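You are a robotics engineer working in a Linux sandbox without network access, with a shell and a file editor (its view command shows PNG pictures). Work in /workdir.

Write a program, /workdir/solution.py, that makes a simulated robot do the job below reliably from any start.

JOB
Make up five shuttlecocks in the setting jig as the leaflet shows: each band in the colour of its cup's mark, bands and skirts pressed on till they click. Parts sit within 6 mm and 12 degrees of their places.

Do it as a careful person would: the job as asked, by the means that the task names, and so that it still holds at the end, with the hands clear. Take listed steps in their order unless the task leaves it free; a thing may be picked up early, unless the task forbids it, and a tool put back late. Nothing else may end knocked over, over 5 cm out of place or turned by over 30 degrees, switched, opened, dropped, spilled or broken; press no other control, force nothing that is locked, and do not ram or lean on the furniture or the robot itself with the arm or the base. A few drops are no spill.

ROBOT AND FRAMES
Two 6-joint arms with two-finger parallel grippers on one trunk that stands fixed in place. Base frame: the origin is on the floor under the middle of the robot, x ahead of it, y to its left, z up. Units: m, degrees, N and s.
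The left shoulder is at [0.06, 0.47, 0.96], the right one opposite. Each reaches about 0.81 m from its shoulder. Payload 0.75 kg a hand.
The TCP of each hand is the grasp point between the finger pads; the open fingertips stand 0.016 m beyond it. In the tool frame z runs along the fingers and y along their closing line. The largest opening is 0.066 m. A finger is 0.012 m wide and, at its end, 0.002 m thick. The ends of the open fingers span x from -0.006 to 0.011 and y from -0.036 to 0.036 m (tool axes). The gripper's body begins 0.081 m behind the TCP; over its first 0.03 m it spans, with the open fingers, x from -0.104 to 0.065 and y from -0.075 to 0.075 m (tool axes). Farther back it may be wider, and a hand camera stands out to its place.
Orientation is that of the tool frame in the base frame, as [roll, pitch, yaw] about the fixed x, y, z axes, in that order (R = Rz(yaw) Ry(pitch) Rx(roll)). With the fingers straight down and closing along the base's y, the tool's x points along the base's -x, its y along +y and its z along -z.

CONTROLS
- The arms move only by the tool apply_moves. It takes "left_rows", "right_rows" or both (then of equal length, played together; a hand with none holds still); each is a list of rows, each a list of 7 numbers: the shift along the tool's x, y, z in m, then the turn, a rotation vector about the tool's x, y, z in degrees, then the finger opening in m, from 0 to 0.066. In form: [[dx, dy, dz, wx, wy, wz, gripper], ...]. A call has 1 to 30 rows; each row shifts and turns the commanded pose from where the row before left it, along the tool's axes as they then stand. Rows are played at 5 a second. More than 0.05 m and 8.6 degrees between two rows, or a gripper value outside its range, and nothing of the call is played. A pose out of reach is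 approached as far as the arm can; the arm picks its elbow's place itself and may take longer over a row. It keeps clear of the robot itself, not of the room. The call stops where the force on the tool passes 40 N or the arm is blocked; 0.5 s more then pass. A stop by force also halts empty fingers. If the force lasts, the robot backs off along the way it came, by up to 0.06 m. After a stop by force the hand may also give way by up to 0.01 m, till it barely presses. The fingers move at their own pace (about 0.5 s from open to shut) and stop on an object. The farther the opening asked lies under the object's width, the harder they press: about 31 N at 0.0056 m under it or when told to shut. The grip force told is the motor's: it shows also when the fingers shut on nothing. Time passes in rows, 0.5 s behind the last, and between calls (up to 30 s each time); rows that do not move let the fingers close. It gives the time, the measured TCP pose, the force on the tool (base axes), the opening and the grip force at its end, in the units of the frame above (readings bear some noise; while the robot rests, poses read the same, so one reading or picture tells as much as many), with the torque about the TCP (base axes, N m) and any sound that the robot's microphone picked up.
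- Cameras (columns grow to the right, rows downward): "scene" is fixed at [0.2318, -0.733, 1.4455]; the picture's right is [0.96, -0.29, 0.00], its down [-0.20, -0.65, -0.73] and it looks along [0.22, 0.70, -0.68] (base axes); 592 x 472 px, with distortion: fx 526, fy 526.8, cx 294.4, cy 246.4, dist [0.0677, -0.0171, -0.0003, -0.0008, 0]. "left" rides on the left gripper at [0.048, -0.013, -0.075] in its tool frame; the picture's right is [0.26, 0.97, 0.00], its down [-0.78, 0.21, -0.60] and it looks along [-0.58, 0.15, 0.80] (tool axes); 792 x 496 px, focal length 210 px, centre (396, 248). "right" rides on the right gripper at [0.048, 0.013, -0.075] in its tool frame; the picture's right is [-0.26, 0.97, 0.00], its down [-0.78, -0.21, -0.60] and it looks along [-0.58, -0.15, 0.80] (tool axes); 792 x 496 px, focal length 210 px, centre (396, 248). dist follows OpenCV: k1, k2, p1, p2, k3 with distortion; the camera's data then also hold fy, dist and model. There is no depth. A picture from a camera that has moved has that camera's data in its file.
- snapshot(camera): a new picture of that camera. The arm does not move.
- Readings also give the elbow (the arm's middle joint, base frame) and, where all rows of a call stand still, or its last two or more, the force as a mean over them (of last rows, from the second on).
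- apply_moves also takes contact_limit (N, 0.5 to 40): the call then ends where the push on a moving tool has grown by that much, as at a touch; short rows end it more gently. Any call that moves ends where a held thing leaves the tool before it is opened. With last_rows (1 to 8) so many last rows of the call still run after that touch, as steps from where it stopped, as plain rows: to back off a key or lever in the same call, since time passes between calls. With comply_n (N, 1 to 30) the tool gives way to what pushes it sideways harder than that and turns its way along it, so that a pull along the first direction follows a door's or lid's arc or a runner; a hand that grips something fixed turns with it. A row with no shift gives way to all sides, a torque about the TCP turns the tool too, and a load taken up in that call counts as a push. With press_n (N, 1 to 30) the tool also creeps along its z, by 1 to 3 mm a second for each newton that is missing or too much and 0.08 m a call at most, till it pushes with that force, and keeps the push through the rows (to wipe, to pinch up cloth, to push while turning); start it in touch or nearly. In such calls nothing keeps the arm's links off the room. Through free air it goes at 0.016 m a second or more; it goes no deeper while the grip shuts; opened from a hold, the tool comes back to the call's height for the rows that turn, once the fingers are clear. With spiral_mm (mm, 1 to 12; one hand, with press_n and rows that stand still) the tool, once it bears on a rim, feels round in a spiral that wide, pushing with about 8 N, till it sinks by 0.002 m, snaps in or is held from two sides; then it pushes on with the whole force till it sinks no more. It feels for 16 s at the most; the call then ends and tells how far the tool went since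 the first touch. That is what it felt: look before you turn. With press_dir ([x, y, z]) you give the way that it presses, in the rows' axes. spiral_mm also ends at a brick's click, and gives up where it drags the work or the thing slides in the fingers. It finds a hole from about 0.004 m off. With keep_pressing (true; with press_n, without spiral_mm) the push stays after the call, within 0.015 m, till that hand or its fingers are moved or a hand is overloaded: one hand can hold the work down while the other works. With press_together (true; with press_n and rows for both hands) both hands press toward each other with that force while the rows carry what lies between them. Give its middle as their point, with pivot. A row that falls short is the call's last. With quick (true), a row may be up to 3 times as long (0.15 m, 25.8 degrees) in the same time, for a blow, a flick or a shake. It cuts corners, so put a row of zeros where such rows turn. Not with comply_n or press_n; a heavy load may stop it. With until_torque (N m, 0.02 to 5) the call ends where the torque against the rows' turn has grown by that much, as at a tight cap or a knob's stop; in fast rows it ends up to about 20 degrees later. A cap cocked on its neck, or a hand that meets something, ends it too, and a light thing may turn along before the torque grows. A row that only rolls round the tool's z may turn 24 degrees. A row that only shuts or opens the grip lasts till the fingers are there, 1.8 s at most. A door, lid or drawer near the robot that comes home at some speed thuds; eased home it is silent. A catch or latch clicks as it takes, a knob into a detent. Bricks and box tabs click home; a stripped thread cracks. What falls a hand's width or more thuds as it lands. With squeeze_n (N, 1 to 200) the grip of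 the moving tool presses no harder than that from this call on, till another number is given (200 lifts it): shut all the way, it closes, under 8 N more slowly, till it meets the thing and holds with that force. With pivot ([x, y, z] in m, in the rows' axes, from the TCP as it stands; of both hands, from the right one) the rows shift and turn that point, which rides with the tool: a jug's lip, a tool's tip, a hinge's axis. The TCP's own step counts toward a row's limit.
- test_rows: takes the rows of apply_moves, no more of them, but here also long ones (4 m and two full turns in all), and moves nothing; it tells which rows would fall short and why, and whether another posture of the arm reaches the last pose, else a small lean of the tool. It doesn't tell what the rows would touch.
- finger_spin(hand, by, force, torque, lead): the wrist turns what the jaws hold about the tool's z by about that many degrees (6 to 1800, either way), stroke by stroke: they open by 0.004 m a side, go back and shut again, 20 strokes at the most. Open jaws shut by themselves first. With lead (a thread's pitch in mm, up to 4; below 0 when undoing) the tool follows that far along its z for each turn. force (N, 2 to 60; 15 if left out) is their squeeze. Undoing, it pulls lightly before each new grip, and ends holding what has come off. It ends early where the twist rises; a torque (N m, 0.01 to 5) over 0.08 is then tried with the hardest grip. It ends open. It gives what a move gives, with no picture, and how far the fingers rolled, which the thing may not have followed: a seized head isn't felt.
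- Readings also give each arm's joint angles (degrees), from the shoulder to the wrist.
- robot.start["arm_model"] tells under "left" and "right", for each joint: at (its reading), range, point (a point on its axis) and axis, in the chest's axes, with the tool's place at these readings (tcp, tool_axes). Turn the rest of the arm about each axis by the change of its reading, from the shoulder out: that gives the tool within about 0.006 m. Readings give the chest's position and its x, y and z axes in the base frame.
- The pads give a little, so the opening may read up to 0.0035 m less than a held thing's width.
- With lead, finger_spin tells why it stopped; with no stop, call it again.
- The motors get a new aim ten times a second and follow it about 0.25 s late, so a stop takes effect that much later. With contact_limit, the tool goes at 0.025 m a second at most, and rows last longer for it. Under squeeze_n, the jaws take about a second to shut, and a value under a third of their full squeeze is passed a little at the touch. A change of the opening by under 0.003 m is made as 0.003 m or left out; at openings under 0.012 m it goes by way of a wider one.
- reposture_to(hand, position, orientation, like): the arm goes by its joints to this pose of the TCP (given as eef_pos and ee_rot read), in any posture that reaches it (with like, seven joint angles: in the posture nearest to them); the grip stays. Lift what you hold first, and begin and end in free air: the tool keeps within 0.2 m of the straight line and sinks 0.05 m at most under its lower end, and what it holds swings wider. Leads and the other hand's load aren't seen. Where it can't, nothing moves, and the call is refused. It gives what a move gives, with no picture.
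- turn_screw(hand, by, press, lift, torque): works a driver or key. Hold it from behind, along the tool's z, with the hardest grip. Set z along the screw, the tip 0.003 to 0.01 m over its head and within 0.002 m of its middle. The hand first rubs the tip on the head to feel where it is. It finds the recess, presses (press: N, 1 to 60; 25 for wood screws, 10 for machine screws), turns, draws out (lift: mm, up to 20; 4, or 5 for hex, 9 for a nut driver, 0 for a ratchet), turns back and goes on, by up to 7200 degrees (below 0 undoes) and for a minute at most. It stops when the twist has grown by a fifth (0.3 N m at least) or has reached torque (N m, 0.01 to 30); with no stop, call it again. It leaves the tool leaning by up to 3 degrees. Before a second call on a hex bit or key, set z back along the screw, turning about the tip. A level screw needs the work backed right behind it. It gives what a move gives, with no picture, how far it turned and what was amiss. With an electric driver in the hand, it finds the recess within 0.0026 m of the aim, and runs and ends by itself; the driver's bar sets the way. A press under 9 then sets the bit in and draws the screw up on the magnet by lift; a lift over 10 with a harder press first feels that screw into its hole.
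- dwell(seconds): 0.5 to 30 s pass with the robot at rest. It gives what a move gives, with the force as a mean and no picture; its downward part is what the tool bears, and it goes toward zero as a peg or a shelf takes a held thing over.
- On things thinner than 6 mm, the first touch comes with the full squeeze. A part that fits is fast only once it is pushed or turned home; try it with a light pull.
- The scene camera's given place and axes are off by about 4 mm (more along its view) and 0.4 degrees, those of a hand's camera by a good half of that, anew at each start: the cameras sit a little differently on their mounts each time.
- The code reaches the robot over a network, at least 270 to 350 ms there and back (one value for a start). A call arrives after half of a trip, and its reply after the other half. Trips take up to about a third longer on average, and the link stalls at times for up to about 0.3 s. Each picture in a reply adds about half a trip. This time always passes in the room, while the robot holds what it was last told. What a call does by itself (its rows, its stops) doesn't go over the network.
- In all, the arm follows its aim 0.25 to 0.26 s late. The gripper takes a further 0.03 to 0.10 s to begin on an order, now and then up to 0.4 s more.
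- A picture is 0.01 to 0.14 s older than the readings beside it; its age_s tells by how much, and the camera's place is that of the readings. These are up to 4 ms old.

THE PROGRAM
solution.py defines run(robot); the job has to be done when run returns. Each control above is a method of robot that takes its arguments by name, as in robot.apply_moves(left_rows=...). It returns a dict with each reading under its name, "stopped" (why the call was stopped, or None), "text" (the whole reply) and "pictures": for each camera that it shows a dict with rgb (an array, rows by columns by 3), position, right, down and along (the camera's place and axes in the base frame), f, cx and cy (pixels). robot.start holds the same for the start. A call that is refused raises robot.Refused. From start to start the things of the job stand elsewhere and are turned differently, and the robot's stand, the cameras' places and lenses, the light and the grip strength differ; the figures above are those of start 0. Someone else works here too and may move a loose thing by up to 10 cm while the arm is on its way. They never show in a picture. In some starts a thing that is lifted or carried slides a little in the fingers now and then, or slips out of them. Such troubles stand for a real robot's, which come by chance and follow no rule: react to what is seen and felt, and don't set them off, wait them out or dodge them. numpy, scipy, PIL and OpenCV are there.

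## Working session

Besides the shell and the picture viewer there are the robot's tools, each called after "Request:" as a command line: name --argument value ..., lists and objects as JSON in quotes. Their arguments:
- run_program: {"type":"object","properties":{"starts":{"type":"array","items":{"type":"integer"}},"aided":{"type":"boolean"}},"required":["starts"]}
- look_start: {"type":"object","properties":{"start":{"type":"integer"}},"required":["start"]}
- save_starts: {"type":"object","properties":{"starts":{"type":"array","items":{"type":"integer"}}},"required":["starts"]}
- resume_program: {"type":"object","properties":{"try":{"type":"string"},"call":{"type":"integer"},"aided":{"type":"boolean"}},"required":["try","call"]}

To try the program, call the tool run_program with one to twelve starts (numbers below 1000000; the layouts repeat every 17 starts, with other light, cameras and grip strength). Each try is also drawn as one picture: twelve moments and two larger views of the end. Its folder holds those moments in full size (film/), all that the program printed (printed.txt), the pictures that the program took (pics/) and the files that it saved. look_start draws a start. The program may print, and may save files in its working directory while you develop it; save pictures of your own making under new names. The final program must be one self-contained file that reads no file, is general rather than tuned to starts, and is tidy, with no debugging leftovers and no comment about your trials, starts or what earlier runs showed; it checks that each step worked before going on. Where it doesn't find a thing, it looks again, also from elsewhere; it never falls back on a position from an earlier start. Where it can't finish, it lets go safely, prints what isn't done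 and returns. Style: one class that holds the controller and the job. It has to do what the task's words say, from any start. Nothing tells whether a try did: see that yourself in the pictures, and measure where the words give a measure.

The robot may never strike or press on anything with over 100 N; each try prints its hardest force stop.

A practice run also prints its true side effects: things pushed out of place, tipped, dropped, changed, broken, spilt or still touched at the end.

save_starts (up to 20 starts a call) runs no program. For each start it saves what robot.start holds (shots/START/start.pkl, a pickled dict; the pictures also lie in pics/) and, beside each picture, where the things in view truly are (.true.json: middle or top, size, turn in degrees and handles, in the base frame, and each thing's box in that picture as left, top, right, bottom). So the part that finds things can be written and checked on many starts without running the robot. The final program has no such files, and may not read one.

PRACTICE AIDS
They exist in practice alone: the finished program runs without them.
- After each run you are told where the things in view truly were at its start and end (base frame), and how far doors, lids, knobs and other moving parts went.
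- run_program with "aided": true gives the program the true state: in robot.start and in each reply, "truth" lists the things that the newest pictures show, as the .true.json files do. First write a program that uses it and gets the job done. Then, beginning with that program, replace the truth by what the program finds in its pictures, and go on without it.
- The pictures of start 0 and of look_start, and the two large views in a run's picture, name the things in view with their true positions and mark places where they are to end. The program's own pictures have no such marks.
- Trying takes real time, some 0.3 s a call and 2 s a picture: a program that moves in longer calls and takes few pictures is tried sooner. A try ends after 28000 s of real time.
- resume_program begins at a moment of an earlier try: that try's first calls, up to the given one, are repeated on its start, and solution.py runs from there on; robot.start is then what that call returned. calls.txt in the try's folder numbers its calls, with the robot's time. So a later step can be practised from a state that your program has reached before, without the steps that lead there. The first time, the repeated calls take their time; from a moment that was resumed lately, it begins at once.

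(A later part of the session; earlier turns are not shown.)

```bash
cd /workdir; cat src/h_work.py src/z_run.py
```

```text
    # ------------------------------------------------------------ picking up, putting down and pressing

    def undisturbed(self, arm):
        """Whether the loose cones round the hand still stand where they are believed to."""
        near = [cone for cone in self.loose('cone') if cone is not arm.load and apart(cone.pose, self.tool(arm)) < 170]
        matches = [self.recheck([arm.view], copy(cone)) for cone in near]
        return not any(match.shown > 30 and match.quality < FAINT for match in matches)

    def rise(self, arm, height):
        """Lifts the hand straight up, and makes sure of its command if a move has been cut short."""
        done = self.move(arm, lifted(self.tool(arm), height + 30 * arm.adrift), 4)
        if arm.adrift:
            self.reposture(arm, forward(arm.joints))
        return done

    def holds(self, arm):
        return arm.load is not None and arm.width > .4 * arm.grasp.width

    def pick(self, arm, part, grasp, tool):
        """Takes a part up; on the way down it checks twice that the part is still there."""
        self.use(arm)
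        arm.opening = grasp.opening
        tips = apply(tool, hand_shape(arm.opening))[:, 2].min()
        gate = max(body(part)[:, 2].max() - tips, 4) + 2
        aside = grasp.aside * (tool @ grasp.held)[:3, 0] * (tilt_of(part.pose) < 35 * DEG)
        for step, height in ((self.travel, max(88 - tips, gate + 16)), (self.move, gate + 3)):
            if not step(arm, pose(aside + height * UP) @ tool):
                return False
            before = part.pose
            if self.recheck([self.look(arm)], part).quality < FAINT or not self.undisturbed(arm):
                return False
            tool = carried_along(tool, before, part.pose)
        arm.view = None
        if aside.any():
            ready = self.move(arm, pose(aside + 4 * UP) @ tool, 3) and self.descend(arm, pose(aside) @ tool, 2, 1)
        else:
            ready = self.descend(arm, tool, gate + 2, .7 if arm.opening == OPEN else 2)
        for _ in range(4):
            ready = ready and self.move(arm, lifted(tool, 1.5 if aside.any() else 2.5), 2) and self.descend(arm, tool, .2, .7)
            if self.tool(arm)[2, 3] > tool[2, 3] - 2.2 and apart(self.tool(arm), tool) < 2:
                break
        if not (ready and self.grip(arm, 0) and -6 < arm.width - grasp.width < 3.5):
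            return False
        part.pose = tool @ grasp.held
        arm.load, arm.held, arm.grasp = part, inverse(self.tool(arm)) @ part.pose, grasp
        arm.held[1, 3] -= apply(arm.held, grasp.height * UP)[1]
        return self.rise(arm, 10) and self.holds(arm)

    def check_load(self, arm):
        """Looks how the part sits in the fingers and takes that over if it has slid; tells how far it has risen."""
        view, part, before = self.look(arm), arm.load, arm.held
        shift, degrees = KINDS[part.kind].blur
        doubt = wobble(arm.grasp.height, arm.held[:3, :3].T, (1, .3, 2), (1.2, 2, 1))
        near, far = (fit([(view, inverse(arm.camera) @ arm.held)], scale * doubt, part_outline(part.kind, part.colour))
                     for scale in (1, 25))
        match = far if far.hits > 1.3 * near.hits and far.quality > LIKELY else near
        if match.quality > FAINT and (length(match.step[:3]) > shift or length(match.step[3:5]) > degrees * DEG):
            arm.held = arm.held @ nudge(match.step)
        return (self.tool(arm) @ (arm.held - before))[2, 3]

    def press(self, arm, goal, gate, most):
        """Feeds the tool down to a pose, pushing harder wherever it sticks; tells how far above that pose it ends.

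        It pushes only lightly where it sticks high up, and gives up where the tool is drawn aside.
        """
        going = self.move(arm, lifted(goal, gate + 4), 3) and self.descend(arm, goal, gate, .6)
        push, above = 0, self.tool(arm)[2, 3] - goal[2, 3]
        while going and push <= (most if above < gate / 2 else LIGHT) and above > -gate / 2 and not self.clicked:
            going = self.push_step(arm, lifted(goal, above - 1.4), push)
            if not going or apart(self.tool(arm), goal) > 3.5:
                break
            sunk = above - (self.tool(arm)[2, 3] - goal[2, 3])
            above, push = above - sunk, push + min(push + 1, 3) if sunk < .6 else push * (sunk < 2.2 or push > LIGHT)
        if going:
            self.push_step(arm, self.tool(arm))
        return above

    def put(self, arm, place, cup=None):
        """Sets the held part down at a pose and tells whether it stays there; a band is pressed on at once."""
        part, entry, self.clicked = arm.load, KINDS[arm.load.kind].entry, False
        snug = part.kind != 'cone' and any(apart(place, seat) < 2 for seat in self.seats(part.kind))
        planned = place @ inverse(arm.held)
        if not self.travel(arm, lifted(planned, entry + 14)):
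            return False
        for attempt, offset in enumerate(NUDGES):
            self.check_load(arm)
            goal = pose((*offset, 0)) @ place @ inverse(arm.held)
            joints = self.joints_for(arm, goal)
            if tilt_of(inverse(planned) @ goal) > 18 * DEG or (np.clip(joints, *STOPS) != joints).any():
                return False
            above = self.press(arm, goal, entry + 1, FIRM['band'] if part.kind == 'band' and cup is not None else LIGHT)
            if part.kind == 'skirt':
                above += self.check_load(arm)
            if self.clicked or above < (2.1 + .3 * attempt if snug else 8) or not self.holds(arm):
                break
            self.rise(arm, max(entry + 8 - above, 4))
        else:
            return False
        self.release(arm)
        part.pose = place
        if self.clicked and place[2, 3] > KINDS['cork'].height:
            part.cup = int(length(CUPS - place[:2, 3]).argmin())
        return part.kind == 'band' and cup is not None or self.recheck([self.look(arm)], part).quality > LIKELY

    def release(self, arm):
        """Opens the fingers and lifts them off whatever is between them."""
        if arm.opening < 8:
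            self.grip(arm, arm.width + 12)
        tall, arm.load = arm.load and arm.load.kind == 'skirt', None
        self.rise(arm, 34 if tall else 20)

    def let_go(self, arm):
        """Sets whatever a hand still holds down on a free place, tilted as it may be, and lifts the open hand clear."""
        if self.holds(arm):
            kind, heights = arm.load.kind, self.heights(arm.load)
            maps = with_margins(heights)
            ways = [self.prices([arm.grasp], place, maps) + (tilt_of(place),) for place in self.free_places(kind, True)]
            ways = [(price[arm.side, 0] + 3 * tilt, tools[arm.side, 0]) for price, tools, tilt in ways]
            for price, tool in sorted(ways, key=lambda way: way[0])[:3]:
                place = tool @ arm.grasp.held
                if tilt_of(inverse(arm.grasp.held) @ arm.held) > 10 * DEG:
                    place = resting(heights, kind, apply(place, [KINDS[kind].bulk * UP])[:, :2], (tool @ arm.held)[:3, :3])[0]
                if np.isfinite(price) and self.holds(arm) and self.rise(arm, 10):
                    self.put(arm, place)
        if self.holds(arm):
            clearance = gap(heights, apply(self.tool(arm) @ arm.held, KINDS[kind].shape))
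            self.press(arm, lifted(self.tool(arm), -clearance), 8, 1)
        if arm.load:
            arm.view = None
        self.release(arm)

    def press_home(self, part, cup):
        """Presses a band or skirt that sits on its cork; tells whether it has clicked."""
        maps = with_margins(self.heights(part, *(other for other in self.parts if other.cup == cup)))
        price, tools = self.prices(PRESSES[part.kind], in_jig(part.kind, cup), maps, RESERVE)
        side, way = np.unravel_index((price + [[.5 * arm.parked] for arm in self.arms]).argmin(), price.shape)
        arm, tool, gate, self.clicked = self.arms[side], tools[side, way], 16 if part.kind == 'skirt' else 7, False
        if np.isinf(price[side, way]):
            return False
        self.use(arm)
        arm.opening = PRESSES[part.kind][way].opening
        if self.travel(arm, lifted(tool, gate + 16)) and arm.width < arm.opening + 4:
            self.look(arm)
            self.press(arm, tool, gate, FIRM[part.kind])
            self.grip(arm, .6 * arm.opening)
        self.rise(arm, gate + 20)
        arm.view = None
        if not self.clicked:
            self.failures.append(tool)
            self.refusals += 1
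        return self.clicked

    # ------------------------------------------------------------ the job

    def carry_out(self, leg):
        """Does one leg and tells whether it worked; if not, what is still held goes back or to a free place."""
        arm, part = leg.arm, leg.part
        picked = self.pick(arm, part, leg.grasp, leg.tool)
        if picked and part.kind == 'band':
            self.refusals = 0
        if picked and self.put(arm, leg.place, leg.cup):
            return True
        if arm.load is None or self.holds(arm):
            self.failures.append(leg.place @ inverse(leg.grasp.held) if picked else leg.tool)
        self.let_go(arm)
        return False

    def advance(self, kind, cup):
        """Does the next thing that a step of the leaflet calls for; tells whether it worked, or None if there is none.

        A band that refuses twice to click is taken to be upside down.
        """
        for arm in self.arms:
            arm.view = None
        parts = [part for part in self.loose() if (part.kind, part.colour) == self.wanted(kind, cup)]
        part = next((part for part in parts if sits(part, in_jig(kind, cup))), None)
        if part and kind == 'band' and self.refusals >= 2:
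            part.pose = in_jig(kind, cup) @ pose(KINDS[kind].height * UP, about_y(np.pi))
        elif part:
            if kind not in PRESSES or self.press_home(part, cup):
                part.pose, part.cup = in_jig(kind, cup), cup
            return part.cup == cup
        leg = parts and self.next_leg(parts, cup)
        return self.carry_out(leg) if leg else None

    def unfinished(self):
        done = [(part.kind, part.cup) for part in self.parts]
        return [step for step in STEPS if step not in done]

    def work(self):
        """Always works at the leaflet's first open step; after a setback the table is looked over anew."""
        self.survey(self.find_bearings())
        effort = Counter()
        while self.unfinished():
            kind, cup = step = self.unfinished()[0]
            if effort[step] > PATIENCE:
                raise RuntimeError(f'no {kind} could be fitted in cup {cup + 1}')
            worked = self.advance(kind, cup)
            effort[step] += 15 if worked is None else 1 if worked else 3
            if worked and not self.unfinished():
                worked = self.inspect([self.look_at(spot, 170) for spot in CUPS[::-2]])
            if not worked:
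                self.survey([arm.view for arm in self.arms if arm.view])

    def finish(self):
        """Empties the hands, takes them clear of the work and tells what is left to do."""
        for arm in self.arms:
            try:
                if arm.load:
                    self.let_go(arm)
                if not arm.parked:
                    self.park(arm)
            except (RuntimeError, self.robot.Refused) as error:
                print(f'The {arm.name} arm could not be parked: {error}')
        left = [f'the {kind} of cup {cup + 1}' for kind, cup in self.unfinished()]
        left += ['a band or skirt that was heard to pop off again'] * self.popped
        print(f'Not done: {", ".join(left)}.' if left else 'All five shuttlecocks are made up.')


def run(robot):
    job = ShuttleJob(robot)
    try:
        job.work()
    except (RuntimeError, robot.Refused) as error:
        print(f'Giving up: {error}')
    finally:
        job.finish()
```

```bash
cd /workdir; cat src/a_geom.py src/b_model.py src/d_plan.py
```

```text
"""Makes up five shuttlecocks in the setting jig: cork, band, skirt, then the cone.

Lengths are in mm, angles in radians and poses are 4 x 4 matrices, or stacks of them. The job is planned in the
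station's frame: its origin lies on the table in line with the cork and band trays, x points to the jig, z up.
"""
import re
from collections import Counter
from contextlib import suppress
from copy import copy
from types import SimpleNamespace

import cv2
import numpy as np
from numpy.linalg import inv as inverse
from scipy.spatial.transform import Rotation

DEG = np.pi / 180
UP = np.array([0., 0., 1.])


# ---------------------------------------------------------------- poses and kinematics

SHOULDER = {'left': np.array([60., 470., 960.]), 'right': np.array([60., -470., 960.])}
UPPER_ARM, FOREARM, HAND = 305.85, 300., 199.7
OPEN = 66.


def turn(vector):
    return cv2.Rodrigues(np.array(vector, float))[0]


def in_plane(first, second, angle):
    axes = np.tile(np.eye(3), (*np.shape(angle), 1, 1))
    axes[..., first, first] = axes[..., second, second] = np.cos(angle)
    axes[..., second, first], axes[..., first, second] = np.sin(angle), -np.sin(angle)
    return axes


def about_y(angle):
    return in_plane(2, 0, angle)


def about_z(angle):
    return in_plane(0, 1, angle)


def pose(place=(0, 0, 0), axes=np.eye(3)):
    result = np.zeros((*np.broadcast_shapes(np.shape(place)[:-1], axes.shape[:-2]), 4, 4))
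    result[..., :3, :3], result[..., :3, 3], result[..., 3, 3] = axes, place, 1
    return result


def apply(frame, points):
    place = frame[..., None, :3, 3] if frame.ndim > 2 else frame[:3, 3]
    return np.asarray(points, float) @ frame[..., :3, :3].swapaxes(-1, -2) + place


def lifted(frame, height):
    return pose(np.multiply.outer(height, UP)) @ frame


def tilt_of(frame):
    return np.arccos(np.clip(frame[2, 2], -1, 1))


def nudge(step):
    """The pose that shifts by step[:3] and turns by the rotation vector step[3:]."""
    return pose(step[:3], turn(step[3:]))


def between(first, second):
    """The shift and the turn from one pose to another, in the axes that both are given in."""
    turned = Rotation.from_matrix(second[:3, :3] @ first[:3, :3].T).as_rotvec()
    return np.r_[second[:3, 3] - first[:3, 3], turned]


def carried_along(frame, before, after):
    """Moves a frame as a round thing has moved from one pose to another, leaving out any spin about its axis."""
    return pose(after[:3, 3], turn(np.cross(before[:3, 2], after[:3, 2]))) @ pose(-before[:3, 3]) @ frame


def length(vectors):
    return np.linalg.norm(vectors, axis=-1)


def apart(first, second):
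    """How far two poses lie from each other as seen from above."""
    return length(first[..., :2, 3] - second[..., :2, 3])


def unit(vectors):
    return vectors / np.maximum(length(vectors), 1e-9)[..., None]


def spread(*sigmas):
    return np.diag(np.square(np.hstack(sigmas), dtype=float))


def lattice(*values):
    """All combinations of the values, one to a row."""
    return np.stack(np.meshgrid(*values, indexing='ij'), -1).reshape(-1, len(values)).astype(float)


def forward(joints):
    """The tool's pose from the shoulder."""
    waist, shoulder, elbow, roll, pitch, spin = np.moveaxis(joints, -1, 0)
    upper = about_z(waist) @ about_y(shoulder)
    fore = upper @ about_y(elbow)
    axes = fore @ about_z(roll) @ about_y(pitch) @ about_z(spin)
    return pose(UPPER_ARM * upper[..., 2] + FOREARM * fore[..., 2] + HAND * axes[..., 2], axes)


def backward(tool):
    """The joints for a pose from the shoulder; the elbow is never stretched out straight."""
    x, y, z = np.moveaxis(tool[..., :3, 3] - HAND * tool[..., :3, 2], -1, 0)
    elbow = np.arccos(np.clip((x * x + y * y + z * z - UPPER_ARM ** 2 - FOREARM ** 2) / (2 * UPPER_ARM * FOREARM), -.9, .975))
    shoulder = np.arctan2(np.hypot(x, y), z) - np.arctan2(FOREARM * np.sin(elbow), UPPER_ARM + FOREARM * np.cos(elbow))
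    waist = np.arctan2(y, x)
    rest = about_y(-shoulder - elbow) @ about_z(-waist) @ tool[..., :3, :3]
    roll, pitch = np.arctan2(rest[..., 1, 2], rest[..., 0, 2]), np.arccos(np.clip(rest[..., 2, 2], -1, 1))
    rest = about_y(-pitch) @ about_z(-roll) @ rest
    return np.stack([waist, shoulder, elbow, roll, pitch, np.arctan2(rest[..., 1, 0], rest[..., 0, 0])], -1)


def weight_on(joints):
    """How much of the arm's weight each joint bears, on a scale of about one."""
    _, upper, elbow, roll, pitch, _ = np.moveaxis(joints, -1, 0)
    sine, cosine = np.sin(upper + elbow), np.cos(upper + elbow)
    fore = .7 * sine + .2 * (sine * np.cos(pitch) + cosine * np.cos(roll) * np.sin(pitch))
    return np.stack([0 * fore, np.sin(upper) + fore, fore, -sine * np.sin(roll) * np.sin(pitch),
                     cosine * np.sin(pitch) + sine * np.cos(roll) * np.cos(pitch), 0 * fore], -1)


# ---------------------------------------------------------------- what the station, the parts and the hand are like

def circles(profile, count=32):
    """Points round the z axis at each (radius, height) of a profile."""
    angles = np.arange(count) * 2 * np.pi / count
    radius, height = np.array(profile, float).T[..., None]
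    return np.stack([radius * np.cos(angles), radius * np.sin(angles), height + 0 * angles], -1).reshape(-1, 3)


def walk(corners, stride):
    """Points along a line through the corners, at most a stride apart."""
    return np.concatenate([np.linspace(start, end, int(length(np.subtract(end, start)) / stride) + 2)[:-1]
                           for start, end in zip(corners, corners[1:])] + [corners[-1:]])


def revolved(*profile):
    """Points all over a round thing."""
    return circles(walk(profile, 2), int(3 * max(profile)[0]))


def loft(stride, *sections):
    """Points all over a block that runs through rectangles, each given as (z, x from, x to, y from, y to)."""
    points, levels = [], walk(sections, 1.3 * stride)
    for number, (z, *sides) in enumerate(levels):
        xs, ys = (np.linspace(low, high, int((high - low) / stride) + 2) for low, high in (sides[:2], sides[2:]))
        ends = number in (0, len(levels) - 1)
        points += [lattice(xs, ys, z)] if ends else [lattice(xs, sides[2:], z), lattice(sides[:2], ys, z)]
    return np.concatenate(points)


TABLE_HEIGHT = 740.
# What lies farther to the side than this doesn't belong to the job.
HALF_WIDTH = 480
CUPS = [(130, y) for y in (188, 104, 20, -64, -148)]
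CUP = revolved((0, 8), (13.3, 8), (13.3, 22.8), (17.5, 22.8))
COLOURS = ('red', 'green', 'blue')
# Plates: middle, half size, height of the top and of the edge that faces a camera, colour, colour around.
PLATES = [((130, 20), (39.9, 199.9), 6.1, 4.6, 'pale', 'table'), ((0, 120), (24, 125), 4, .3, 'tray', 'table'),
          ((0, -170), (24, 125), 4, .3, 'tray', 'table'), ((110, 350), (114, 66), 4, .3, 'tray', 'table')]
MARKS = [((x + side, y), (6.9, 19.9), 6.9, 6.9, 'mark', 'pale') for x, y in CUPS for side in (29, -29)]
JIG = lattice((90, 170), (-180, 220), (0, 8))
LEAFLET = np.array([(0, -210, 0), (0, 210, 0), (148, 210, 257), (148, -210, 257), (200, 210, 0), (200, -210, 0)], float)

# The parts are round, and profiles give (radius, height) from a part's foot up.
# size: how large it is; bulk: the height of its widest part.
# lying: the tilts at which it may come to rest; laid: those at which it is laid down on purpose.
# pieces: the convex pieces that make its outline, each with how far its colour goes inward; slop: how ragged that is.
# rings: circles on it, as radius (below zero round a hole), height, both layers, depth, slop and shading.
# blur: the shift and the degrees by which the hand's camera can misjudge it between the fingers.
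# seats: its places on the tray; holder: their shape. Its foot is at seated there and at fitted in the jig, and from
# entry above that it has to be in line.
KINDS = {
    'cork': SimpleNamespace(
        shape=revolved((0, 0), (4, 0), (11, 5.5), (13, 12), (13, 17), (12, 22.6), (0, 22.6)),
        height=22.6, size=26., bulk=12., lying=(25, 48, 70, 90, 115, 150, 180), laid=(88, 112),
        colour='cork', slop=.3, blur=(1.4, 4),
        pieces=[(6, [(4, -1.5), (8.3, .9), (11, 3.9), (12.4, 6.9), (13, 10.9), (13, 16.7), (11.7, 22)])],
        rings=[(11.4, 22, 'tan', 'not tan', 5, .8, -1), (-6, 22, 'tan', 'dark', 5, .1, 0)],
        fills={'white': [(4, 1), (8, 3.5), (10.5, 8), (11.5, 13), (11.5, 17)], 'tan': [(3, 22), (7.5, 22), (9.5, 22)]},
        seats=[(0, y) for y in (216, 168, 120, 72, 24)], holder=revolved((0, 6), (12, 6), (12, 11), (14.5, 11)),
        seated=6., fitted=8.4, entry=10.),
    'band': SimpleNamespace(
        shape=revolved((13, 0), (13, 5.7)),
        height=5.7, size=24., bulk=3., lying=(18, 40, 74, 90), laid=(74,), colour='mark', blur=(3.5, 12),
        pieces=[], rings=[(12.5, 2.85, None, None, 3, .2, 0)], fills={None: [(12.5, 2), (12.5, 3.7)]},
        seats=[(0, y) for y in (-74, -122, -170, -218, -266)], holder=revolved((0, 19), (10, 19), (10, 16), (13, 16)),
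        seated=16., fitted=25., entry=6.),
    'skirt': SimpleNamespace(
        shape=revolved((0, 0), (5.5, 0), (5.5, 5.2), (12.8, 5.2), (32, 63), (30, 67)),
        height=67., size=60., bulk=52., lying=(20, 50, 72, 95, 180), laid=(72,), colour='pale', slop=.8, blur=(.5, 1),
        pieces=[(20, [(12.8, 5.2), (31.2, 55), (33, 64), (31, 67)])],
        rings=[(14.5, 18, 'thread', 'thread', 3, .1, 0), (18.25, 30.2, 'thread', 'thread', 3, .1, 0)],
        fills={'pale': [(8, 7), (21, 42), (24, 49), (27, 56), (28, 62)]},
        seats=[(65, 308), (155, 308), (20, 392), (110, 392), (200, 392)],
        holder=revolved((0, 7), (8, 7), (8, 12), (15, 12)), seated=7., fitted=25.6, entry=5.2),
    'cone': SimpleNamespace(
        shape=revolved((0, 0), (14, 0), (18.4, 15), (3.6, 15), (3.6, 50), (8.3, 50), (8.3, 69.5), (0, 69.5)),
        height=69.5, size=48., bulk=12., lying=(74, 101), laid=(101,), colour='orange', slop=.2, blur=(5, 4),
        pieces=[(18, [(14, 0), (18.4, 15)]), (4, [(3.6, 15), (3.6, 50)]), (8, [(8.3, 50), (8.3, 69.5)])], rings=[],
        fills={'orange': [(10, 3), (15, 12), (7, 14), (1, 25), (1, 42), (6, 54), (6, 66)]},
        seats=[], holder=None, seated=0., fitted=42., entry=11.)}
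# A skirt's vanes, which hide its threads, reach from the first of these circles to the second.
VANES = ((21, 38), (31, 66))
# The leaflet's order: the first shuttlecock on its own, then the other four, one kind of part after the other.
# The tall parts begin at the end that is farthest from where they are kept.
STEPS = [(kind, 0) for kind in KINDS] + [(kind, 5 - cup if kind == 'skirt' else cup) for kind in KINDS for cup in range(1, 5)]

# Colours as log(G / R) and log(B / G), counted from the table's, and how far they may stray.
HUES = {'table': (0, 0, .2), 'tray': (0, .5, .35), 'pale': (-.29, .24, .22), 'red': (-1.6, .25, .9),
        'green': (.7, -.4, .65), 'blue': (.45, .9, .6), 'orange': (-1.1, -.8, .8), 'tan': (-.55, -.05, .3)}
LAYERS = [*HUES, 'mark', 'white', 'cork', 'dark', 'thread']

HAND_CAMERA = {'left': pose((47.6, -12.25, -74.87), about_z(-14.83 * DEG) @ about_y(-36.63 * DEG) @ about_z(90 * DEG)),
               'right': pose((47.58, 11.98, -74.36), about_z(14.84 * DEG) @ about_y(-36.63 * DEG) @ about_z(90 * DEG))}
# The finger on the tool's +y side, counted from its pad: its crisp edges, and the corners of a hull round it.
FINGER_EDGES = [((-2.9, .27, 12.65), (-23.03, 5.79, -43.85), 24), ((5.1, .03, 16.11), (.55, -.03, 16.02), 4),
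                ((15.74, 17.85, -21.53), (8.83, 3.84, 11.83), 16)]
FINGER_HULL = np.array([(-2, 0, 16), (8, 0, 16), (8, 2.1, 16), (-2, 2.1, 16), (-26, 6.4, -51), (29, 6, -51),
                        (17, 20, -25), (-15, 27, -40), (19, 27, -38)], float)
FINGERTIPS = np.array([2.8, 0, 16])
FINGER_ROOT = lattice((-27, 29), (6, 27), (-48, -74))
PALM = lattice((-116, 25), (-100, 100), (-74, -110))
FINGER = loft(6, (16, -2, 8, 0, 2), (-40, -22, 26, 5, 27), (-74, -27, 29, 6, 27))
BODY = np.concatenate([loft(10, (-74, -41, 27, -77, 77), (-110, -41, 27, -77, 77)),
                       loft(10, (-70, 27, 66, -25, 25), (-111, 27, 66, -25, 25)),
                       loft(10, (-90, -116, -41, -23, 23), (-140, -116, -41, -23, 23)),
                       loft(16, (-110, -35, 35, -35, 35), (-230, -35, 35, -35, 35))])


def hand_shape(opening):
    finger = FINGER + (0, opening / 2, 0)
    return np.concatenate([finger, finger * (1, -1, 1), BODY])


def hand_hulls(opening):
    """What its own camera sees of a hand."""
    return [PALM] + [(hull + (0, opening / 2, 0)) * (1, side, 1) for hull in (FINGER_HULL, FINGER_ROOT) for side in (1, -1)]


def layer(name):
    """The index of a colour layer of a picture; 'not red' stands for all that isn't red."""
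    return LAYERS.index(name[4:]) + len(LAYERS) if name.startswith('not ') else LAYERS.index(name)


def station_edges():
    """Points along the plates' edges: x, y, both heights, outward direction, depth of the plate, both layers."""
    rows = []
    for middle, half, top, facing, inside, outside in PLATES + MARKS:
        for out in np.array([(1, 0), (-1, 0), (0, 1), (0, -1)]):
            along = abs(out[::-1])
            count = int(along @ half)
            for part in (np.arange(count) + 1) / (count + 1) * 2 - 1:
                rows.append([*(middle + (out + part * along) * half), top, facing, *out, abs(out) @ half,
                             layer(inside), layer(outside)])
    return np.array(rows)


STATION_EDGES = station_edges()


# ---------------------------------------------------------------- heights, grasps and postures

CELL = 2
GROUND = lattice(np.arange(-160, 700, CELL), np.arange(-720, 720, CELL), 0).reshape(-1, 1440 // CELL, 3)
# The arms work within these joint angles, well away from their stops and from a straight elbow or wrist.
LOWEST, HIGHEST = np.array([(-130, -20, 27, -100, 22, -160), (130, 79.5, 138, 100, 118, 160)]) * DEG
# No command goes past these.
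STOPS = np.array([(-170, -40, 20, -170, 21.5, -170), (170, 81, 150, 170, 122, 170)]) * DEG
# The travel that the shoulder has to have left for pressing.
RESERVE = 3 * DEG
SPINS = pose(axes=about_z(np.arange(0, 360, 12) * DEG))
# Prices weigh one way of doing a thing against another: one more putting down, going into the jig with a steep
# grasp, and coming within a margin of a thing.
RELAY_PRICE, STEEP_PRICE = 4., 12.
MARGINS = ((2, np.inf), (6, 3), (12, 1))


def under(points):
    """The cells of a height map that lie under points."""
    return tuple(np.clip((points[..., axis] - GROUND[0, 0, axis]) / CELL + .5, 0, GROUND.shape[axis] - 1).astype(int)
                 for axis in (0, 1))


def heaped(heights, clouds):
    heights = heights.copy()
    for points in clouds:
        np.maximum.at(heights, under(points), points[:, 2])
    return heights


def widened(image, by):
    return cv2.dilate(image, cv2.getStructuringElement(cv2.MORPH_ELLIPSE, (2 * (by // CELL) + 1,) * 2))


def with_margins(heights):
    return [widened(heights, margin) for margin, _ in MARGINS]


def gap(heights, points):
    return (points[..., 2] - heights[under(points)]).min(-1)


def station_heights():
    heights = np.zeros(GROUND.shape[:2], np.float32)
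    for middle, half, top, *_ in PLATES:
        heights[(abs(GROUND[..., :2] - middle) <= half).all(-1)] = top + 2
    return heaped(heights, [CUP + (*cup, 0) for cup in CUPS]
                  + [kind.holder + (*seat, 0) for kind in KINDS.values() for seat in kind.seats])


def in_jig(kind, cup):
    return pose((*CUPS[cup], KINDS[kind].fitted))


def seats_for(kind):
    return [pose((*seat, KINDS[kind].seated)) for seat in KINDS[kind].seats]


def body(part):
    return apply(part.pose, KINDS[part.kind].shape)


def middle(part):
    return apply(part.pose, KINDS[part.kind].bulk * UP)


def resting(heights, kind, spots, axes):
    """The poses of a part that is turned this way and let down with its middle over each spot."""
    places = pose(np.c_[spots, np.zeros(len(spots))], axes) @ pose(-KINDS[kind].bulk * UP)
    return lifted(places, -gap(heights, apply(places, KINDS[kind].shape[::7])))


def sits(part, place):
    """Whether a part is at a place, by a good margin."""
    half = KINDS[part.kind].height / 2 * UP
    return length(apply(part.pose, half) - apply(place, half)) < 4.2 and tilt_of(inverse(place) @ part.pose) < 10 * DEG


def strays(part):
    """Whether a part is off its tray's seats."""
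    return not any(sits(part, seat) for seat in seats_for(part.kind))


def settled(heights, seats, kind, place):
    """Rounds a measured pose off to a seat or to standing upright, where it is close to that."""
    centre = place @ pose(KINDS[kind].bulk * UP)
    if tilt_of(place) > (12 if kind == 'band' else 6) * DEG:
        return place
    seats = [seat for seat in seats if apart(seat, centre) < 2.5]
    upright = seats[0] if seats else resting(heights, kind, centre[None, :2, 3], np.eye(3))[0]
    return upright if abs(upright[2, 3] - place[2, 3]) < 4 else place


def wobble(height, axes, shifts, turns):
    """The doubt about a part that may be shifted and turned along these axes about a point of its own axis."""
    effect = np.kron(np.eye(2), axes)
    effect[:3] += np.cross(height * UP, effect[3:], axisb=0, axisc=0)
    return effect @ spread(shifts, np.multiply(turns, DEG)) @ effect.T


def contact(degrees, height, depth, width, opening, shift=0., aside=0., steepest=35):
    """A way for the fingers to meet a part across its axis, with the tool leaning from that axis by so many degrees.

    They meet it at a height of its axis, at a depth along the tool, and come in from aside; held is its pose in the tool.
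    """
    tilt, aside = degrees * DEG, aside if degrees < 0 else -aside
    held = pose((FINGERTIPS[0] + shift * np.sin(tilt), 0, depth)) @ inverse(pose(height * UP, about_y(np.pi - tilt)))
    hand = np.r_[hand_shape(opening), hand_shape(min(width + 9, OPEN))[:2 * len(FINGER)] + aside * held[:3, 0]]
    return SimpleNamespace(held=held, height=height, width=width, opening=opening, aside=aside, hand=hand,
                           price=min((degrees / 30) ** 2, 1.1 + abs(degrees) / 100), steep=abs(degrees) > steepest)


def grasp(kind, degrees):
    """Where a part is held: near its top, or at its foot if the tool comes from that end."""
    if kind == 'cork':
        return contact(degrees, 20.5, 13, 24, 38, shift=3) if abs(degrees) < 35 else contact(degrees, 14, 10, 25, 44)
    if kind == 'band':
        end = np.sign(90 - abs(degrees))
        return contact(degrees, 2.85 + end * (.55 + 2.2 * abs(np.sin(degrees * DEG))), 13, 26.5, 38, shift=4 * end)
    if abs(degrees) > 110:
        return contact(degrees, 10, 10, 29, 50) if kind == 'skirt' else contact(degrees, 11, 10, 35, 52)
    if kind == 'skirt':
        return contact(degrees, 64, 7, 61, OPEN, aside=17 * (abs(degrees) < 50), steepest=45)
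    return contact(degrees, 62, 11, 16, 40, steepest=50)


TILTS = [0] + [side * degrees for degrees in (8, 15, 21, 27, 33, 40, 48, 56, 70, 85, 100, 117, 132, 146, 160)
               for side in (1, -1)]
GRASPS = {kind: [grasp(kind, degrees) for degrees in TILTS] for kind in KINDS}
# A lying cone can also be taken by its neck, which stands clear of the table.
GRASPS['cone'] += [contact(degrees, 33, 12, 7, 20) for degrees in TILTS if 50 < abs(degrees) < 125]
# The fingertips press a band on its upper edge, and a skirt from within its rim.
PRESSES = {'band': [contact(degrees, 5.7, 16, 14, 23) for degrees in TILTS if abs(degrees) < 50],
           'skirt': [contact(degrees, 67, -4, 15, 40) for degrees in TILTS if abs(degrees) < 50]}


def strain(joints):
    """How awkward postures are, such as with the wrist low over the robot's base; infinite where an arm isn't to go."""
    room = np.minimum(joints - LOWEST, HIGHEST - joints).min(-1)
    _, _, elbow, roll, _, spin = np.moveaxis(joints / DEG, -1, 0)
    price = (28 / elbow) ** 4 + (roll / 50) ** 2 + (spin / 90) ** 2 + .4 * np.exp(-abs(room) / (4 * DEG))
    wrist = forward(joints) @ (0, 0, -HAND, 1)
    return np.where(room > 0, price + 8 * ((wrist[..., 0] < 175) & (wrist[..., 2] < 5)), np.inf)


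FULL_JIG = [apply(in_jig(kind, cup), KINDS[kind].shape) for kind, cup in STEPS]
```

```bash
cd /workdir; cat src/e_core.py src/g_route.py
```

```text
# ---------------------------------------------------------------- the controller and the job

# What lies between an arm's readings and its true pose: joint offsets, sag, slack, a nudge of its base, one of its tool.
OFFSETS, SAG, SLACK, BASE, TOOL = (slice(first, first + 6) for first in range(0, 30, 6))
ARM_DOUBT = spread(np.array([1.5, 1, 1, 3.5, 2.5, 2, 0, .4, .5, .3, .4, 0, .05, .08, .08, .2, .25, .1]) * DEG,
                   [12, 12, 6, .4 * DEG, .4 * DEG, DEG, 1, 1, 1, .2 * DEG, .2 * DEG, 0])
# How far a joint's command has to lead it, by: nothing, the weight on it, the way it moves, that way times the weight.
LEAD = np.array([(0, 0, .15, 0), (0, -.82, .33, .36), (0, -.75, .48, 0),
                 (0, -.3, .13, 0), (0, -.1, .22, 0), (0, 0, .17, 0)]) * DEG
LEAD_SIGMA = np.array([(.03, 0, .05, 0), (.2, .2, .15, .15), (.2, .25, .15, .15),
                       (.08, .2, .06, 0), (.08, .15, .08, .05), (.05, 0, .08, 0)]) * DEG
STILL = np.array([.03, .03, .04, .1, .07, .3]) * DEG
STIFFNESS = np.array([40, 265, 220, 120, 120, 50]) * 1000.
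# Pushes in newtons: the most for setting a part down, the least that counts as hard, and the most for a click.
LIGHT, HARD, FIRM = 3, 9, {'band': 27, 'skirt': 33}
# How much of its outline has to be found for a part to count as seen: anywhere, where it was put, or where it was.
SURE, LIKELY, FAINT = .4, .3, .2
# Where a part is tried, one after the other, until it goes in.
NUDGES = [(0, 0), (0, 0), (1.4, 0), (-1.4, 0), (0, 1.4), (0, -1.4)]
# The effort after which a step is given up: a move counts 1, a setback 3, and finding no way 15.
PATIENCE = 70
# The spots that a survey looks at, and the hand's height for each.
SURVEY = [(20, 380, 200), (170, 370, 200), (150, 170, 240), (0, 185, 130), (0, 75, 130),
          (0, -105, 120), (0, -230, 120), (170, -70, 240), (230, -330, 240), (20, -380, 200)]


def lead_terms(joints, way):
    weight = weight_on(joints)
    return np.stack([np.ones_like(weight), weight, way, way * abs(weight)], -1)


class ShuttleJob:
    def __init__(self, robot):
        self.robot = robot
        self.arms = [SimpleNamespace(name=name, side=side, errors=np.zeros(30), doubt=ARM_DOUBT, camera=HAND_CAMERA[name], table=None,
                                     joints=None, opening=OPEN, load=None, view=None, parked=False, adrift=False, lead=LEAD.copy(),
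                                     lead_doubt=np.array([spread(row) for row in LEAD_SIGMA])) for side, name in enumerate(SHOULDER)]
        self.station = pose((0, 0, TABLE_HEIGHT))
        self.ground = station_heights()
        self.leaflet = None
        self.marks = []
        self.parts = []
        self.failures = []
        self.refusals = 0
        self.clicked = self.popped = False
        self.note(robot.start)
        for arm in self.arms:
            arm.command = forward(arm.joints)

    # ------------------------------------------------------------ where the hands truly are

    def note(self, reply):
        """Takes over the readings of a reply."""
        self.clicked |= bool(re.search(r'heard:.*(snap|click)', reply['text']))
        self.popped |= bool(re.search(r'heard:.*pop', reply['text']))
        for arm in self.arms:
            axes = Rotation.from_euler('xyz', reply[arm.name + '_ee_rot'], degrees=True).as_matrix()
            joints = backward(pose(np.array(reply[arm.name + '_eef_pos']) * 1000 - SHOULDER[arm.name], axes))
            if arm.joints is not None:
                kept = np.ones(30)
                kept[SLACK] = np.exp(-length(joints - arm.joints) / (60 * DEG))
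                arm.errors, arm.doubt = arm.errors * kept, arm.doubt * np.outer(kept, kept) + ARM_DOUBT * (1 - kept ** 2)
            arm.joints, arm.width = joints, reply[arm.name + '_width'] * 1000
        return reply

    def base(self, arm, errors):
        return inverse(self.station) @ pose(SHOULDER[arm.name]) @ nudge(errors[BASE])

    def tool(self, arm, joints=None, errors=None):
        """The tool's true pose in the station, by default for the present readings."""
        joints, errors = arm.joints if joints is None else joints, arm.errors if errors is None else errors
        links = joints + errors[OFFSETS] + errors[SLACK] + errors[SAG] * weight_on(joints)
        return self.base(arm, errors) @ forward(links) @ nudge(errors[TOOL])

    def joints_for(self, arm, tool):
        """The readings at which the tool truly has a pose."""
        errors = arm.errors
        links = backward(inverse(self.base(arm, errors)) @ tool @ inverse(nudge(errors[TOOL])))
        joints = links - errors[OFFSETS] - errors[SLACK]
        return joints - errors[SAG] * weight_on(joints)

    def snapshot(self, arm):
        """A view from a hand's camera, with the fingers marked as covering it."""
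        view = develop(self.robot.snapshot(camera=arm.name)['pictures'][arm.name], arm.table)
        arm.table, view.pose = view.table, self.tool(arm) @ arm.camera
        return covered(view, [apply(self.tool(arm), hull) for hull in hand_hulls(arm.width)])

    def scene(self):
        picture = self.robot.snapshot(camera='scene')['pictures']['scene']
        view = develop(picture)
        axes = np.transpose([picture[axis] for axis in ('right', 'down', 'along')])
        view.pose = inverse(self.station) @ pose(np.array(picture['position']) * 1000, axes)
        return view

    def look(self, arm):
        """Takes a picture and learns from the station's edges in it where the hand truly is."""
        view, tool = self.snapshot(arm), self.tool(arm)
        effect = np.array([between(np.eye(4), inverse(self.tool(arm, errors=arm.errors + 1e-4 * change)) @ tool)
                           for change in np.eye(30)]).T / 1e-4
        doubt = effect @ arm.doubt @ effect.T + spread([.15] * 3, [.07 * DEG] * 3)
        if arm.load:
            arm.load.pose = tool @ arm.held
        bare = covered(view, [body(part)[::5] for part in self.parts])
        match = fit([(bare, inverse(arm.camera))], doubt, station_outline(tool))
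        view.placed = match.hits >= 40 and match.quality > .2
        if view.placed:
            gain = arm.doubt @ effect.T @ inverse(doubt)
            arm.doubt = arm.doubt - gain @ (doubt - match.doubt) @ gain.T
            arm.errors = arm.errors + gain @ match.step
            view.pose = self.tool(arm) @ arm.camera
        arm.view = view
        return view

    def calibrate_camera(self, arm):
        """Finds how the camera sits on the hand from the open fingers in its picture."""
        view = develop(self.robot.snapshot(camera=arm.name)['pictures'][arm.name])
        frame = inverse(HAND_CAMERA[arm.name])
        match = fit([(view, frame)], spread([2.5] * 3, [.2 * DEG] * 3), finger_outline(arm.width))
        if match.quality > .5:
            arm.camera = inverse(frame @ nudge(match.step))
        return match.quality > .5

    # ------------------------------------------------------------ moving

    def reposture(self, arm, command):
        """Goes to a commanded pose through free air; afterwards the arm's command is known for certain."""
        position = (command[:3, 3] + SHOULDER[arm.name]) / 1000
        angles = Rotation.from_matrix(command[:3, :3]).as_euler('xyz', degrees=True)
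        with suppress(self.robot.Refused):
            self.note(self.robot.reposture_to(hand=arm.name, position=position.tolist(), orientation=angles.tolist()))
            arm.command, arm.adrift = command, False

    def play(self, arm, commands, **options):
        """Sends commanded poses as rows; tells whether all of them were played."""
        rows = []
        for command in commands:
            step = between(np.eye(4), inverse(arm.command) @ command)
            for pieces in range(int(max(length(step[:3]) / 48, length(step[3:]) / (8.4 * DEG))) + 1, 0, -1):
                step = between(np.eye(4), inverse(arm.command) @ command) / pieces
                shift, degrees = step[:3].round(1), (step[3:] / DEG).round(2)
                rows.append([*(shift / 1000).tolist(), *degrees.tolist(), arm.opening / 1000])
                arm.command = arm.command @ nudge(np.r_[shift, degrees * DEG])
        for first in range(0, len(rows), 30):
            reply = self.note(self.robot.apply_moves(**{arm.name + '_rows': rows[first:first + 30]}, **options))
            if reply['stopped'] or 'approached as far' in reply['text']:
                arm.command, arm.adrift = forward(arm.joints), True
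                return False
        return True

    def aim_for(self, arm, joints, way):
        """The commanded joints that bring the true ones to a place as they move this way."""
        return np.clip(joints + (lead_terms(joints, way) * arm.lead).sum(-1), *STOPS)

    def learn_lead(self, arm, way, moved):
        """Refines the friction and droop of the joints that have just moved through free air."""
        terms, lead = lead_terms(arm.joints, way), backward(arm.command) - arm.joints
        for joint in np.flatnonzero(moved):
            doubt = arm.lead_doubt[joint] + spread(LEAD_SIGMA[joint] * .06)
            scatter = terms[joint] @ doubt @ terms[joint] + (.12 * DEG) ** 2
            surprise = np.clip(lead[joint] - terms[joint] @ arm.lead[joint], -2 * scatter ** .5, 2 * scatter ** .5)
            gain = doubt @ terms[joint] / scatter
            arm.lead[joint] += gain * surprise
            arm.lead_doubt[joint] = doubt - np.outer(gain, gain) * scatter

    def ramp(self, arm, aim, stride):
        """Commands that lead evenly from the present one to these commanded joints."""
        count = int(length(between(arm.command, forward(aim))[:3]) / stride) + 1
        return list(forward(np.linspace(backward(arm.command), aim, count + 1)[1:]))

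    def line(self, arm, start, goal):
        """The joints along a straight line between two true poses."""
        steps = np.linspace(0, 1, 12)[:, None] * between(start, goal)
        tools = pose(start[:3, 3] + steps[:, :3], Rotation.from_rotvec(steps[:, 3:]).as_matrix() @ start[:3, :3])
        return np.clip(self.joints_for(arm, tools), *STOPS)

    def follow(self, arm, legs, pace):
        """Moves through free air along lines of joints, slowly near their ends and by pace mm a row between."""
        path, ways, arm.trim = [], [], np.zeros(3)
        for leg in legs:
            strides = np.maximum(length(np.diff(forward(leg)[:, :3, 3], axis=0)), 220 * abs(np.diff(leg, axis=0)).max(1))
            walked, stops = np.r_[0, np.cumsum(strides + 1e-6)], [0]
            first, last = 1 if leg is legs[0] else 6, .5 if leg is legs[-1] else 5
            while stops[-1] < walked[-1]:
                stops.append(stops[-1] + min(pace, first + stops[-1], last + (walked[-1] - stops[-1]) / 2))
            path += list(np.transpose([np.interp(stops[1:], walked, joint) for joint in leg.T]))
            change = leg[-1] - leg[0]
            ways += [np.sign(change) * (abs(change) > STILL)] * (len(stops) - 1)
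        commands = list(forward(self.aim_for(arm, np.array(path), np.array(ways))))
        wind_up = self.ramp(arm, self.aim_for(arm, arm.joints, ways[0] * (0, .7, .6, 0, .3, 0)), 2.5)
        done = self.play(arm, wind_up + commands + commands[-1:])
        if done and not arm.adrift:
            self.learn_lead(arm, ways[-1], abs(change) > .5 * DEG)
        return done

    def move(self, arm, goal, pace=4.):
        return self.follow(arm, [self.line(arm, self.tool(arm), goal)], pace)

    def travel(self, arm, goal):
        """Rises as far as it takes to clear all things, swings across by the joints and comes straight down."""
        start, heights, shape = self.tool(arm), widened(self.heights(arm.load), 14), hand_shape(max(arm.width, arm.opening))
        if arm.load:
            shape = np.r_[shape, apply(arm.held, KINDS[arm.load.kind].shape[::3])]
        for level in range(0, 450, 8):
            high = [lifted(end, max(level - end[2, 3], 0)) for end in (start, goal)]
            across = np.linspace(*np.clip(self.joints_for(arm, np.array(high)), *STOPS), 40)
            if gap(heights, apply(self.tool(arm, across), shape)).min() > 12:
                break
        rise = [self.line(arm, start, high[0])] if level > start[2, 3] else []
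        fall = [self.line(arm, high[1], goal)] if level > goal[2, 3] else []
        return self.follow(arm, rise + [across] + fall, 30)

    def push_step(self, arm, goal, push=0.):
        """A small step toward a true pose, with so many newtons downward on top of it.

        In a hard push shoulder and elbow both lean downward: set against each other, they would read as a great force.
        """
        start, joints = self.tool(arm), self.joints_for(arm, pose(arm.trim * (push < HARD)) @ goal)
        way = np.sign(joints - arm.joints) * (abs(joints - arm.joints) > 2 * STILL)
        if push >= HARD:
            way[1:3] = 1, .5
        lever = (forward(joints + 1e-4 * np.eye(6)) - forward(joints))[:, 2, 3] / 1e-4
        commands = self.ramp(arm, self.aim_for(arm, joints - push * lever / STIFFNESS, way), 1.5)
        done = self.play(arm, commands + 2 * commands[-1:])
        if apart(start, self.tool(arm)) < .3:
            arm.trim = np.clip(arm.trim + between(self.tool(arm), goal)[:3] * (.6, .6, 0), -1.2, 1.2)
        return done

    def descend(self, arm, goal, gate, within):
        """Comes down to gate mm above a pose in small steps, each of which also works off the sideways error."""
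        for _ in range(7):
            tool = self.tool(arm)
            above = tool[2, 3] - goal[2, 3]
            if above < gate + 1.2 and apart(tool, goal) < within:
                break
            if not self.push_step(arm, lifted(goal, np.clip(above - .3, gate - .7, max(gate, above - 2.5)))):
                return False
        return True

    def grip(self, arm, opening):
        arm.opening = min(opening, OPEN)
        return self.play(arm, [arm.command] * 2)

    def lookout(self, arm, bearing, reach, height, tilt):
        """A pose from the shoulder, facing inward by a bearing, in which the hand's camera overlooks the table."""
        heading = about_z(-np.sign(SHOULDER[arm.name][1]) * bearing)
        return pose(heading @ (reach, 0, TABLE_HEIGHT + height - SHOULDER[arm.name][2]), heading @ about_y(np.pi - tilt))

    def park(self, arm):
        """Takes an arm out of the other one's way, high and clear of the work."""
        command = self.lookout(arm, 12 * DEG, 330, 230, 10 * DEG)
        if not (self.travel(arm, self.tool(arm, backward(command))) or self.travel(arm, self.tool(arm, backward(command)))):
            raise RuntimeError(f'the {arm.name} arm is blocked')
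        self.reposture(arm, command)
        arm.parked = True

    def use(self, arm):
        """Leaves the table to one arm."""
        for other in self.arms:
            if other is not arm and not other.parked:
                self.park(other)
        arm.parked = False

    # ------------------------------------------------------------ choosing the part, the arm and the grasp

    def loose(self, kind=None):
        return [part for part in self.parts if part.cup is None and kind in (None, part.kind)]

    def others(self, *parts):
        return [other for other in self.parts if not any(other is part for part in parts)]

    def heights(self, *without):
        """The height map of the station and all parts but the given ones."""
        return heaped(self.ground, map(body, self.others(*without)))

    def seats(self, kind):
        """The places made for a kind of part: on its tray, and in the cups that are ready for it."""
        return seats_for(kind) + [in_jig(kind, cup) for cup in range(len(CUPS)) if self.next_for(cup) == kind]

    def prices(self, grasps, place, maps, reserve=0.):
        """What it costs each arm to hold a part at a pose with each grasp, and the tool's best pose for that."""
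        tools = place @ SPINS @ inverse([grasp.held for grasp in grasps])[:, None]
        price = np.array([strain(self.joints_for(arm, tools) + (0, reserve, 0, 0, 0, 0))
                          + .1 * strain(self.joints_for(arm, lifted(tools, 70)) + (0, 0, 12 * DEG, 0, 0, 0))
                          for arm in self.arms])
        slant = abs(tools[..., 2, 1])
        price += np.where((slant < .75) & (tools[..., 2, 2] < -.3), (slant / .2) ** 2, np.inf)
        for failure in self.failures:
            price += 3 * (abs((tools - failure) * (1, 1, 1, .01)).max((-2, -1)) < .2)
        for number, grasp in enumerate(grasps):
            possible = np.isfinite(price[:, number]).any(0)
            points = apply(tools[number, possible], grasp.hand)
            below, wary = under(points), np.clip((6 - grasp.hand[:, 2]) / 30, 0, 1)
            for (margin, penalty), heights in zip(MARGINS, maps):
                tight = (points[..., 2] - margin * wary - heights[below]).min(1) < -1.5
                price[:, number, possible] += np.where(tight, penalty, 0)
            price[:, number] += grasp.price
        return price.min(2), tools[np.arange(len(grasps)), price.argmin(2)]

    def free_places(self, kind, lying):
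        """Where a part may be put down for a while: upright, and on request also on its side."""
        spots = np.r_[lattice(57, np.arange(-400, 260, 25)), lattice((140, 220), (-240, -310, -380))]
        spots = spots[widened(self.heights(), 28)[under(spots)] == 0]
        places = {'cork': seats_for(kind), 'skirt': self.seats(kind)}.get(kind, list(pose(np.c_[spots, 0 * spots[:, 0]])))
        for heading, tilt in lattice(np.arange(0, 360, 45), KINDS[kind].laid) * DEG if lying else []:
            places += [place for place in resting(0 * self.ground, kind, spots[::3], about_z(heading) @ about_y(tilt))
                       if gap(self.ground, apply(place, KINDS[kind].shape)) > -1]
        others = [body(part) for part in self.others(*(arm.load for arm in self.arms))
                  if part.cup is None or self.next_for(part.cup) != kind]
        others = widened(heaped(0 * self.ground - 9, others), 6)
        return [place for place in places if gap(others, apply(place, KINDS[kind].shape)) > 0]

    def route(self, parts, cup=None):
        """The first leg of the cheapest way to bring one of the parts into a cup or, with no cup, out of the way.

        The way may lead over free places, at which the part changes hands or is taken with another grasp.
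        """
        kind, grasps, legs = parts[0].kind, GRASPS[parts[0].kind], []
        steep = [STEEP_PRICE * grasp.steep for grasp in grasps]
        below = [part for part in self.parts if cup is not None and part.cup == cup]
        maps = with_margins(heaped(self.heights(*parts[:len(parts) == 1]), FULL_JIG if cup is None else []))
        for effort, enough in enumerate((RELAY_PRICE, 5 * RELAY_PRICE, np.inf)):
            places = self.free_places(kind, lying=effort > 1) if effort else []
            relays = [self.prices(grasps, place, maps) for place in places]
            for part in parts:
                pick = self.prices(grasps, part.pose, with_margins(self.heights(part)))
                puts = [self.prices(grasps, in_jig(kind, cup or 0), with_margins(self.heights(part, *below)),
                                    RESERVE * (kind == 'band'))] + relays
                price = np.array([put[0] for put in puts])
                price[[True] + [place[2, 3] == KINDS[kind].fitted for place in places]] += steep
                ends = [cup is None and apart(place, part.pose) > 80 and abs(place[0, 3] - CUPS[0][0]) > 5
                        for place in places]
                ahead = np.array([np.inf if cup is None else 0] + [600 / apart(place, in_jig(kind, 2)) if end else np.inf for place, end in zip(places, ends)])
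                for _ in range(4):
                    holding = (price + ahead[:, None, None]).min(0)
                    ahead = np.minimum(ahead, (price + holding).min((1, 2)) + RELAY_PRICE)
                total = pick[0] + price + ahead[:, None, None] - part.pose[1, 3] / 400
                stop, side, hold = np.unravel_index(total.argmin(), total.shape)
                legs.append(SimpleNamespace(part=part, arm=self.arms[side], grasp=grasps[hold], price=total.min(),
                                            tool=pick[1][side, hold], cup=None if stop else cup,
                                            place=puts[stop][1][side, hold] @ grasps[hold].held))
            best = min(legs, key=lambda leg: leg.price)
            if best.price < enough:
                return best
        return None

    def open_route(self, parts, cup):
        """The first leg of a route or, if there is none, of moving aside a loose part that bars it."""
        leg = self.route(parts, cup)
        spots = np.array([middle(part)[:2] for part in parts] + ([] if cup is None else [CUPS[cup]]))
        for other in sorted(self.loose(), key=lambda other: length(spots - middle(other)[:2]).min())[:len(parts) + 3]:
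            aside = not leg and self.route([other])
            if aside:
                other.pose, before = aside.place, other.pose
                leg = self.route(parts, cup) and aside
                other.pose = before
        return leg

    def next_for(self, cup):
        """The kind of part that a cup needs next, if any."""
        return [*KINDS, None][sum(part.cup == cup for part in self.parts)]

    def next_leg(self, parts, cup):
        """What to move next to get one of the parts into a cup: first of all whatever is or will be in the way."""
        kind, full = parts[0].kind, with_margins(heaped(self.ground, FULL_JIG))
        room = apply(in_jig(kind, cup), KINDS[kind].shape)
        for part in filter(strays, self.loose()):
            intrudes = gap(widened(heaped(0 * self.ground, [body(part)]), 4), room) < 0
            shut_in = (kind == 'skirt' and not any(sits(part, seat) for seat in self.seats(part.kind))
                       and self.prices(GRASPS[part.kind], part.pose, full)[0].min() > 5)
            leg = (intrudes or shut_in) and self.open_route([part], cup if any(part is one for one in parts) else None)
            if leg:
                return leg
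        return self.open_route(parts, cup)
```

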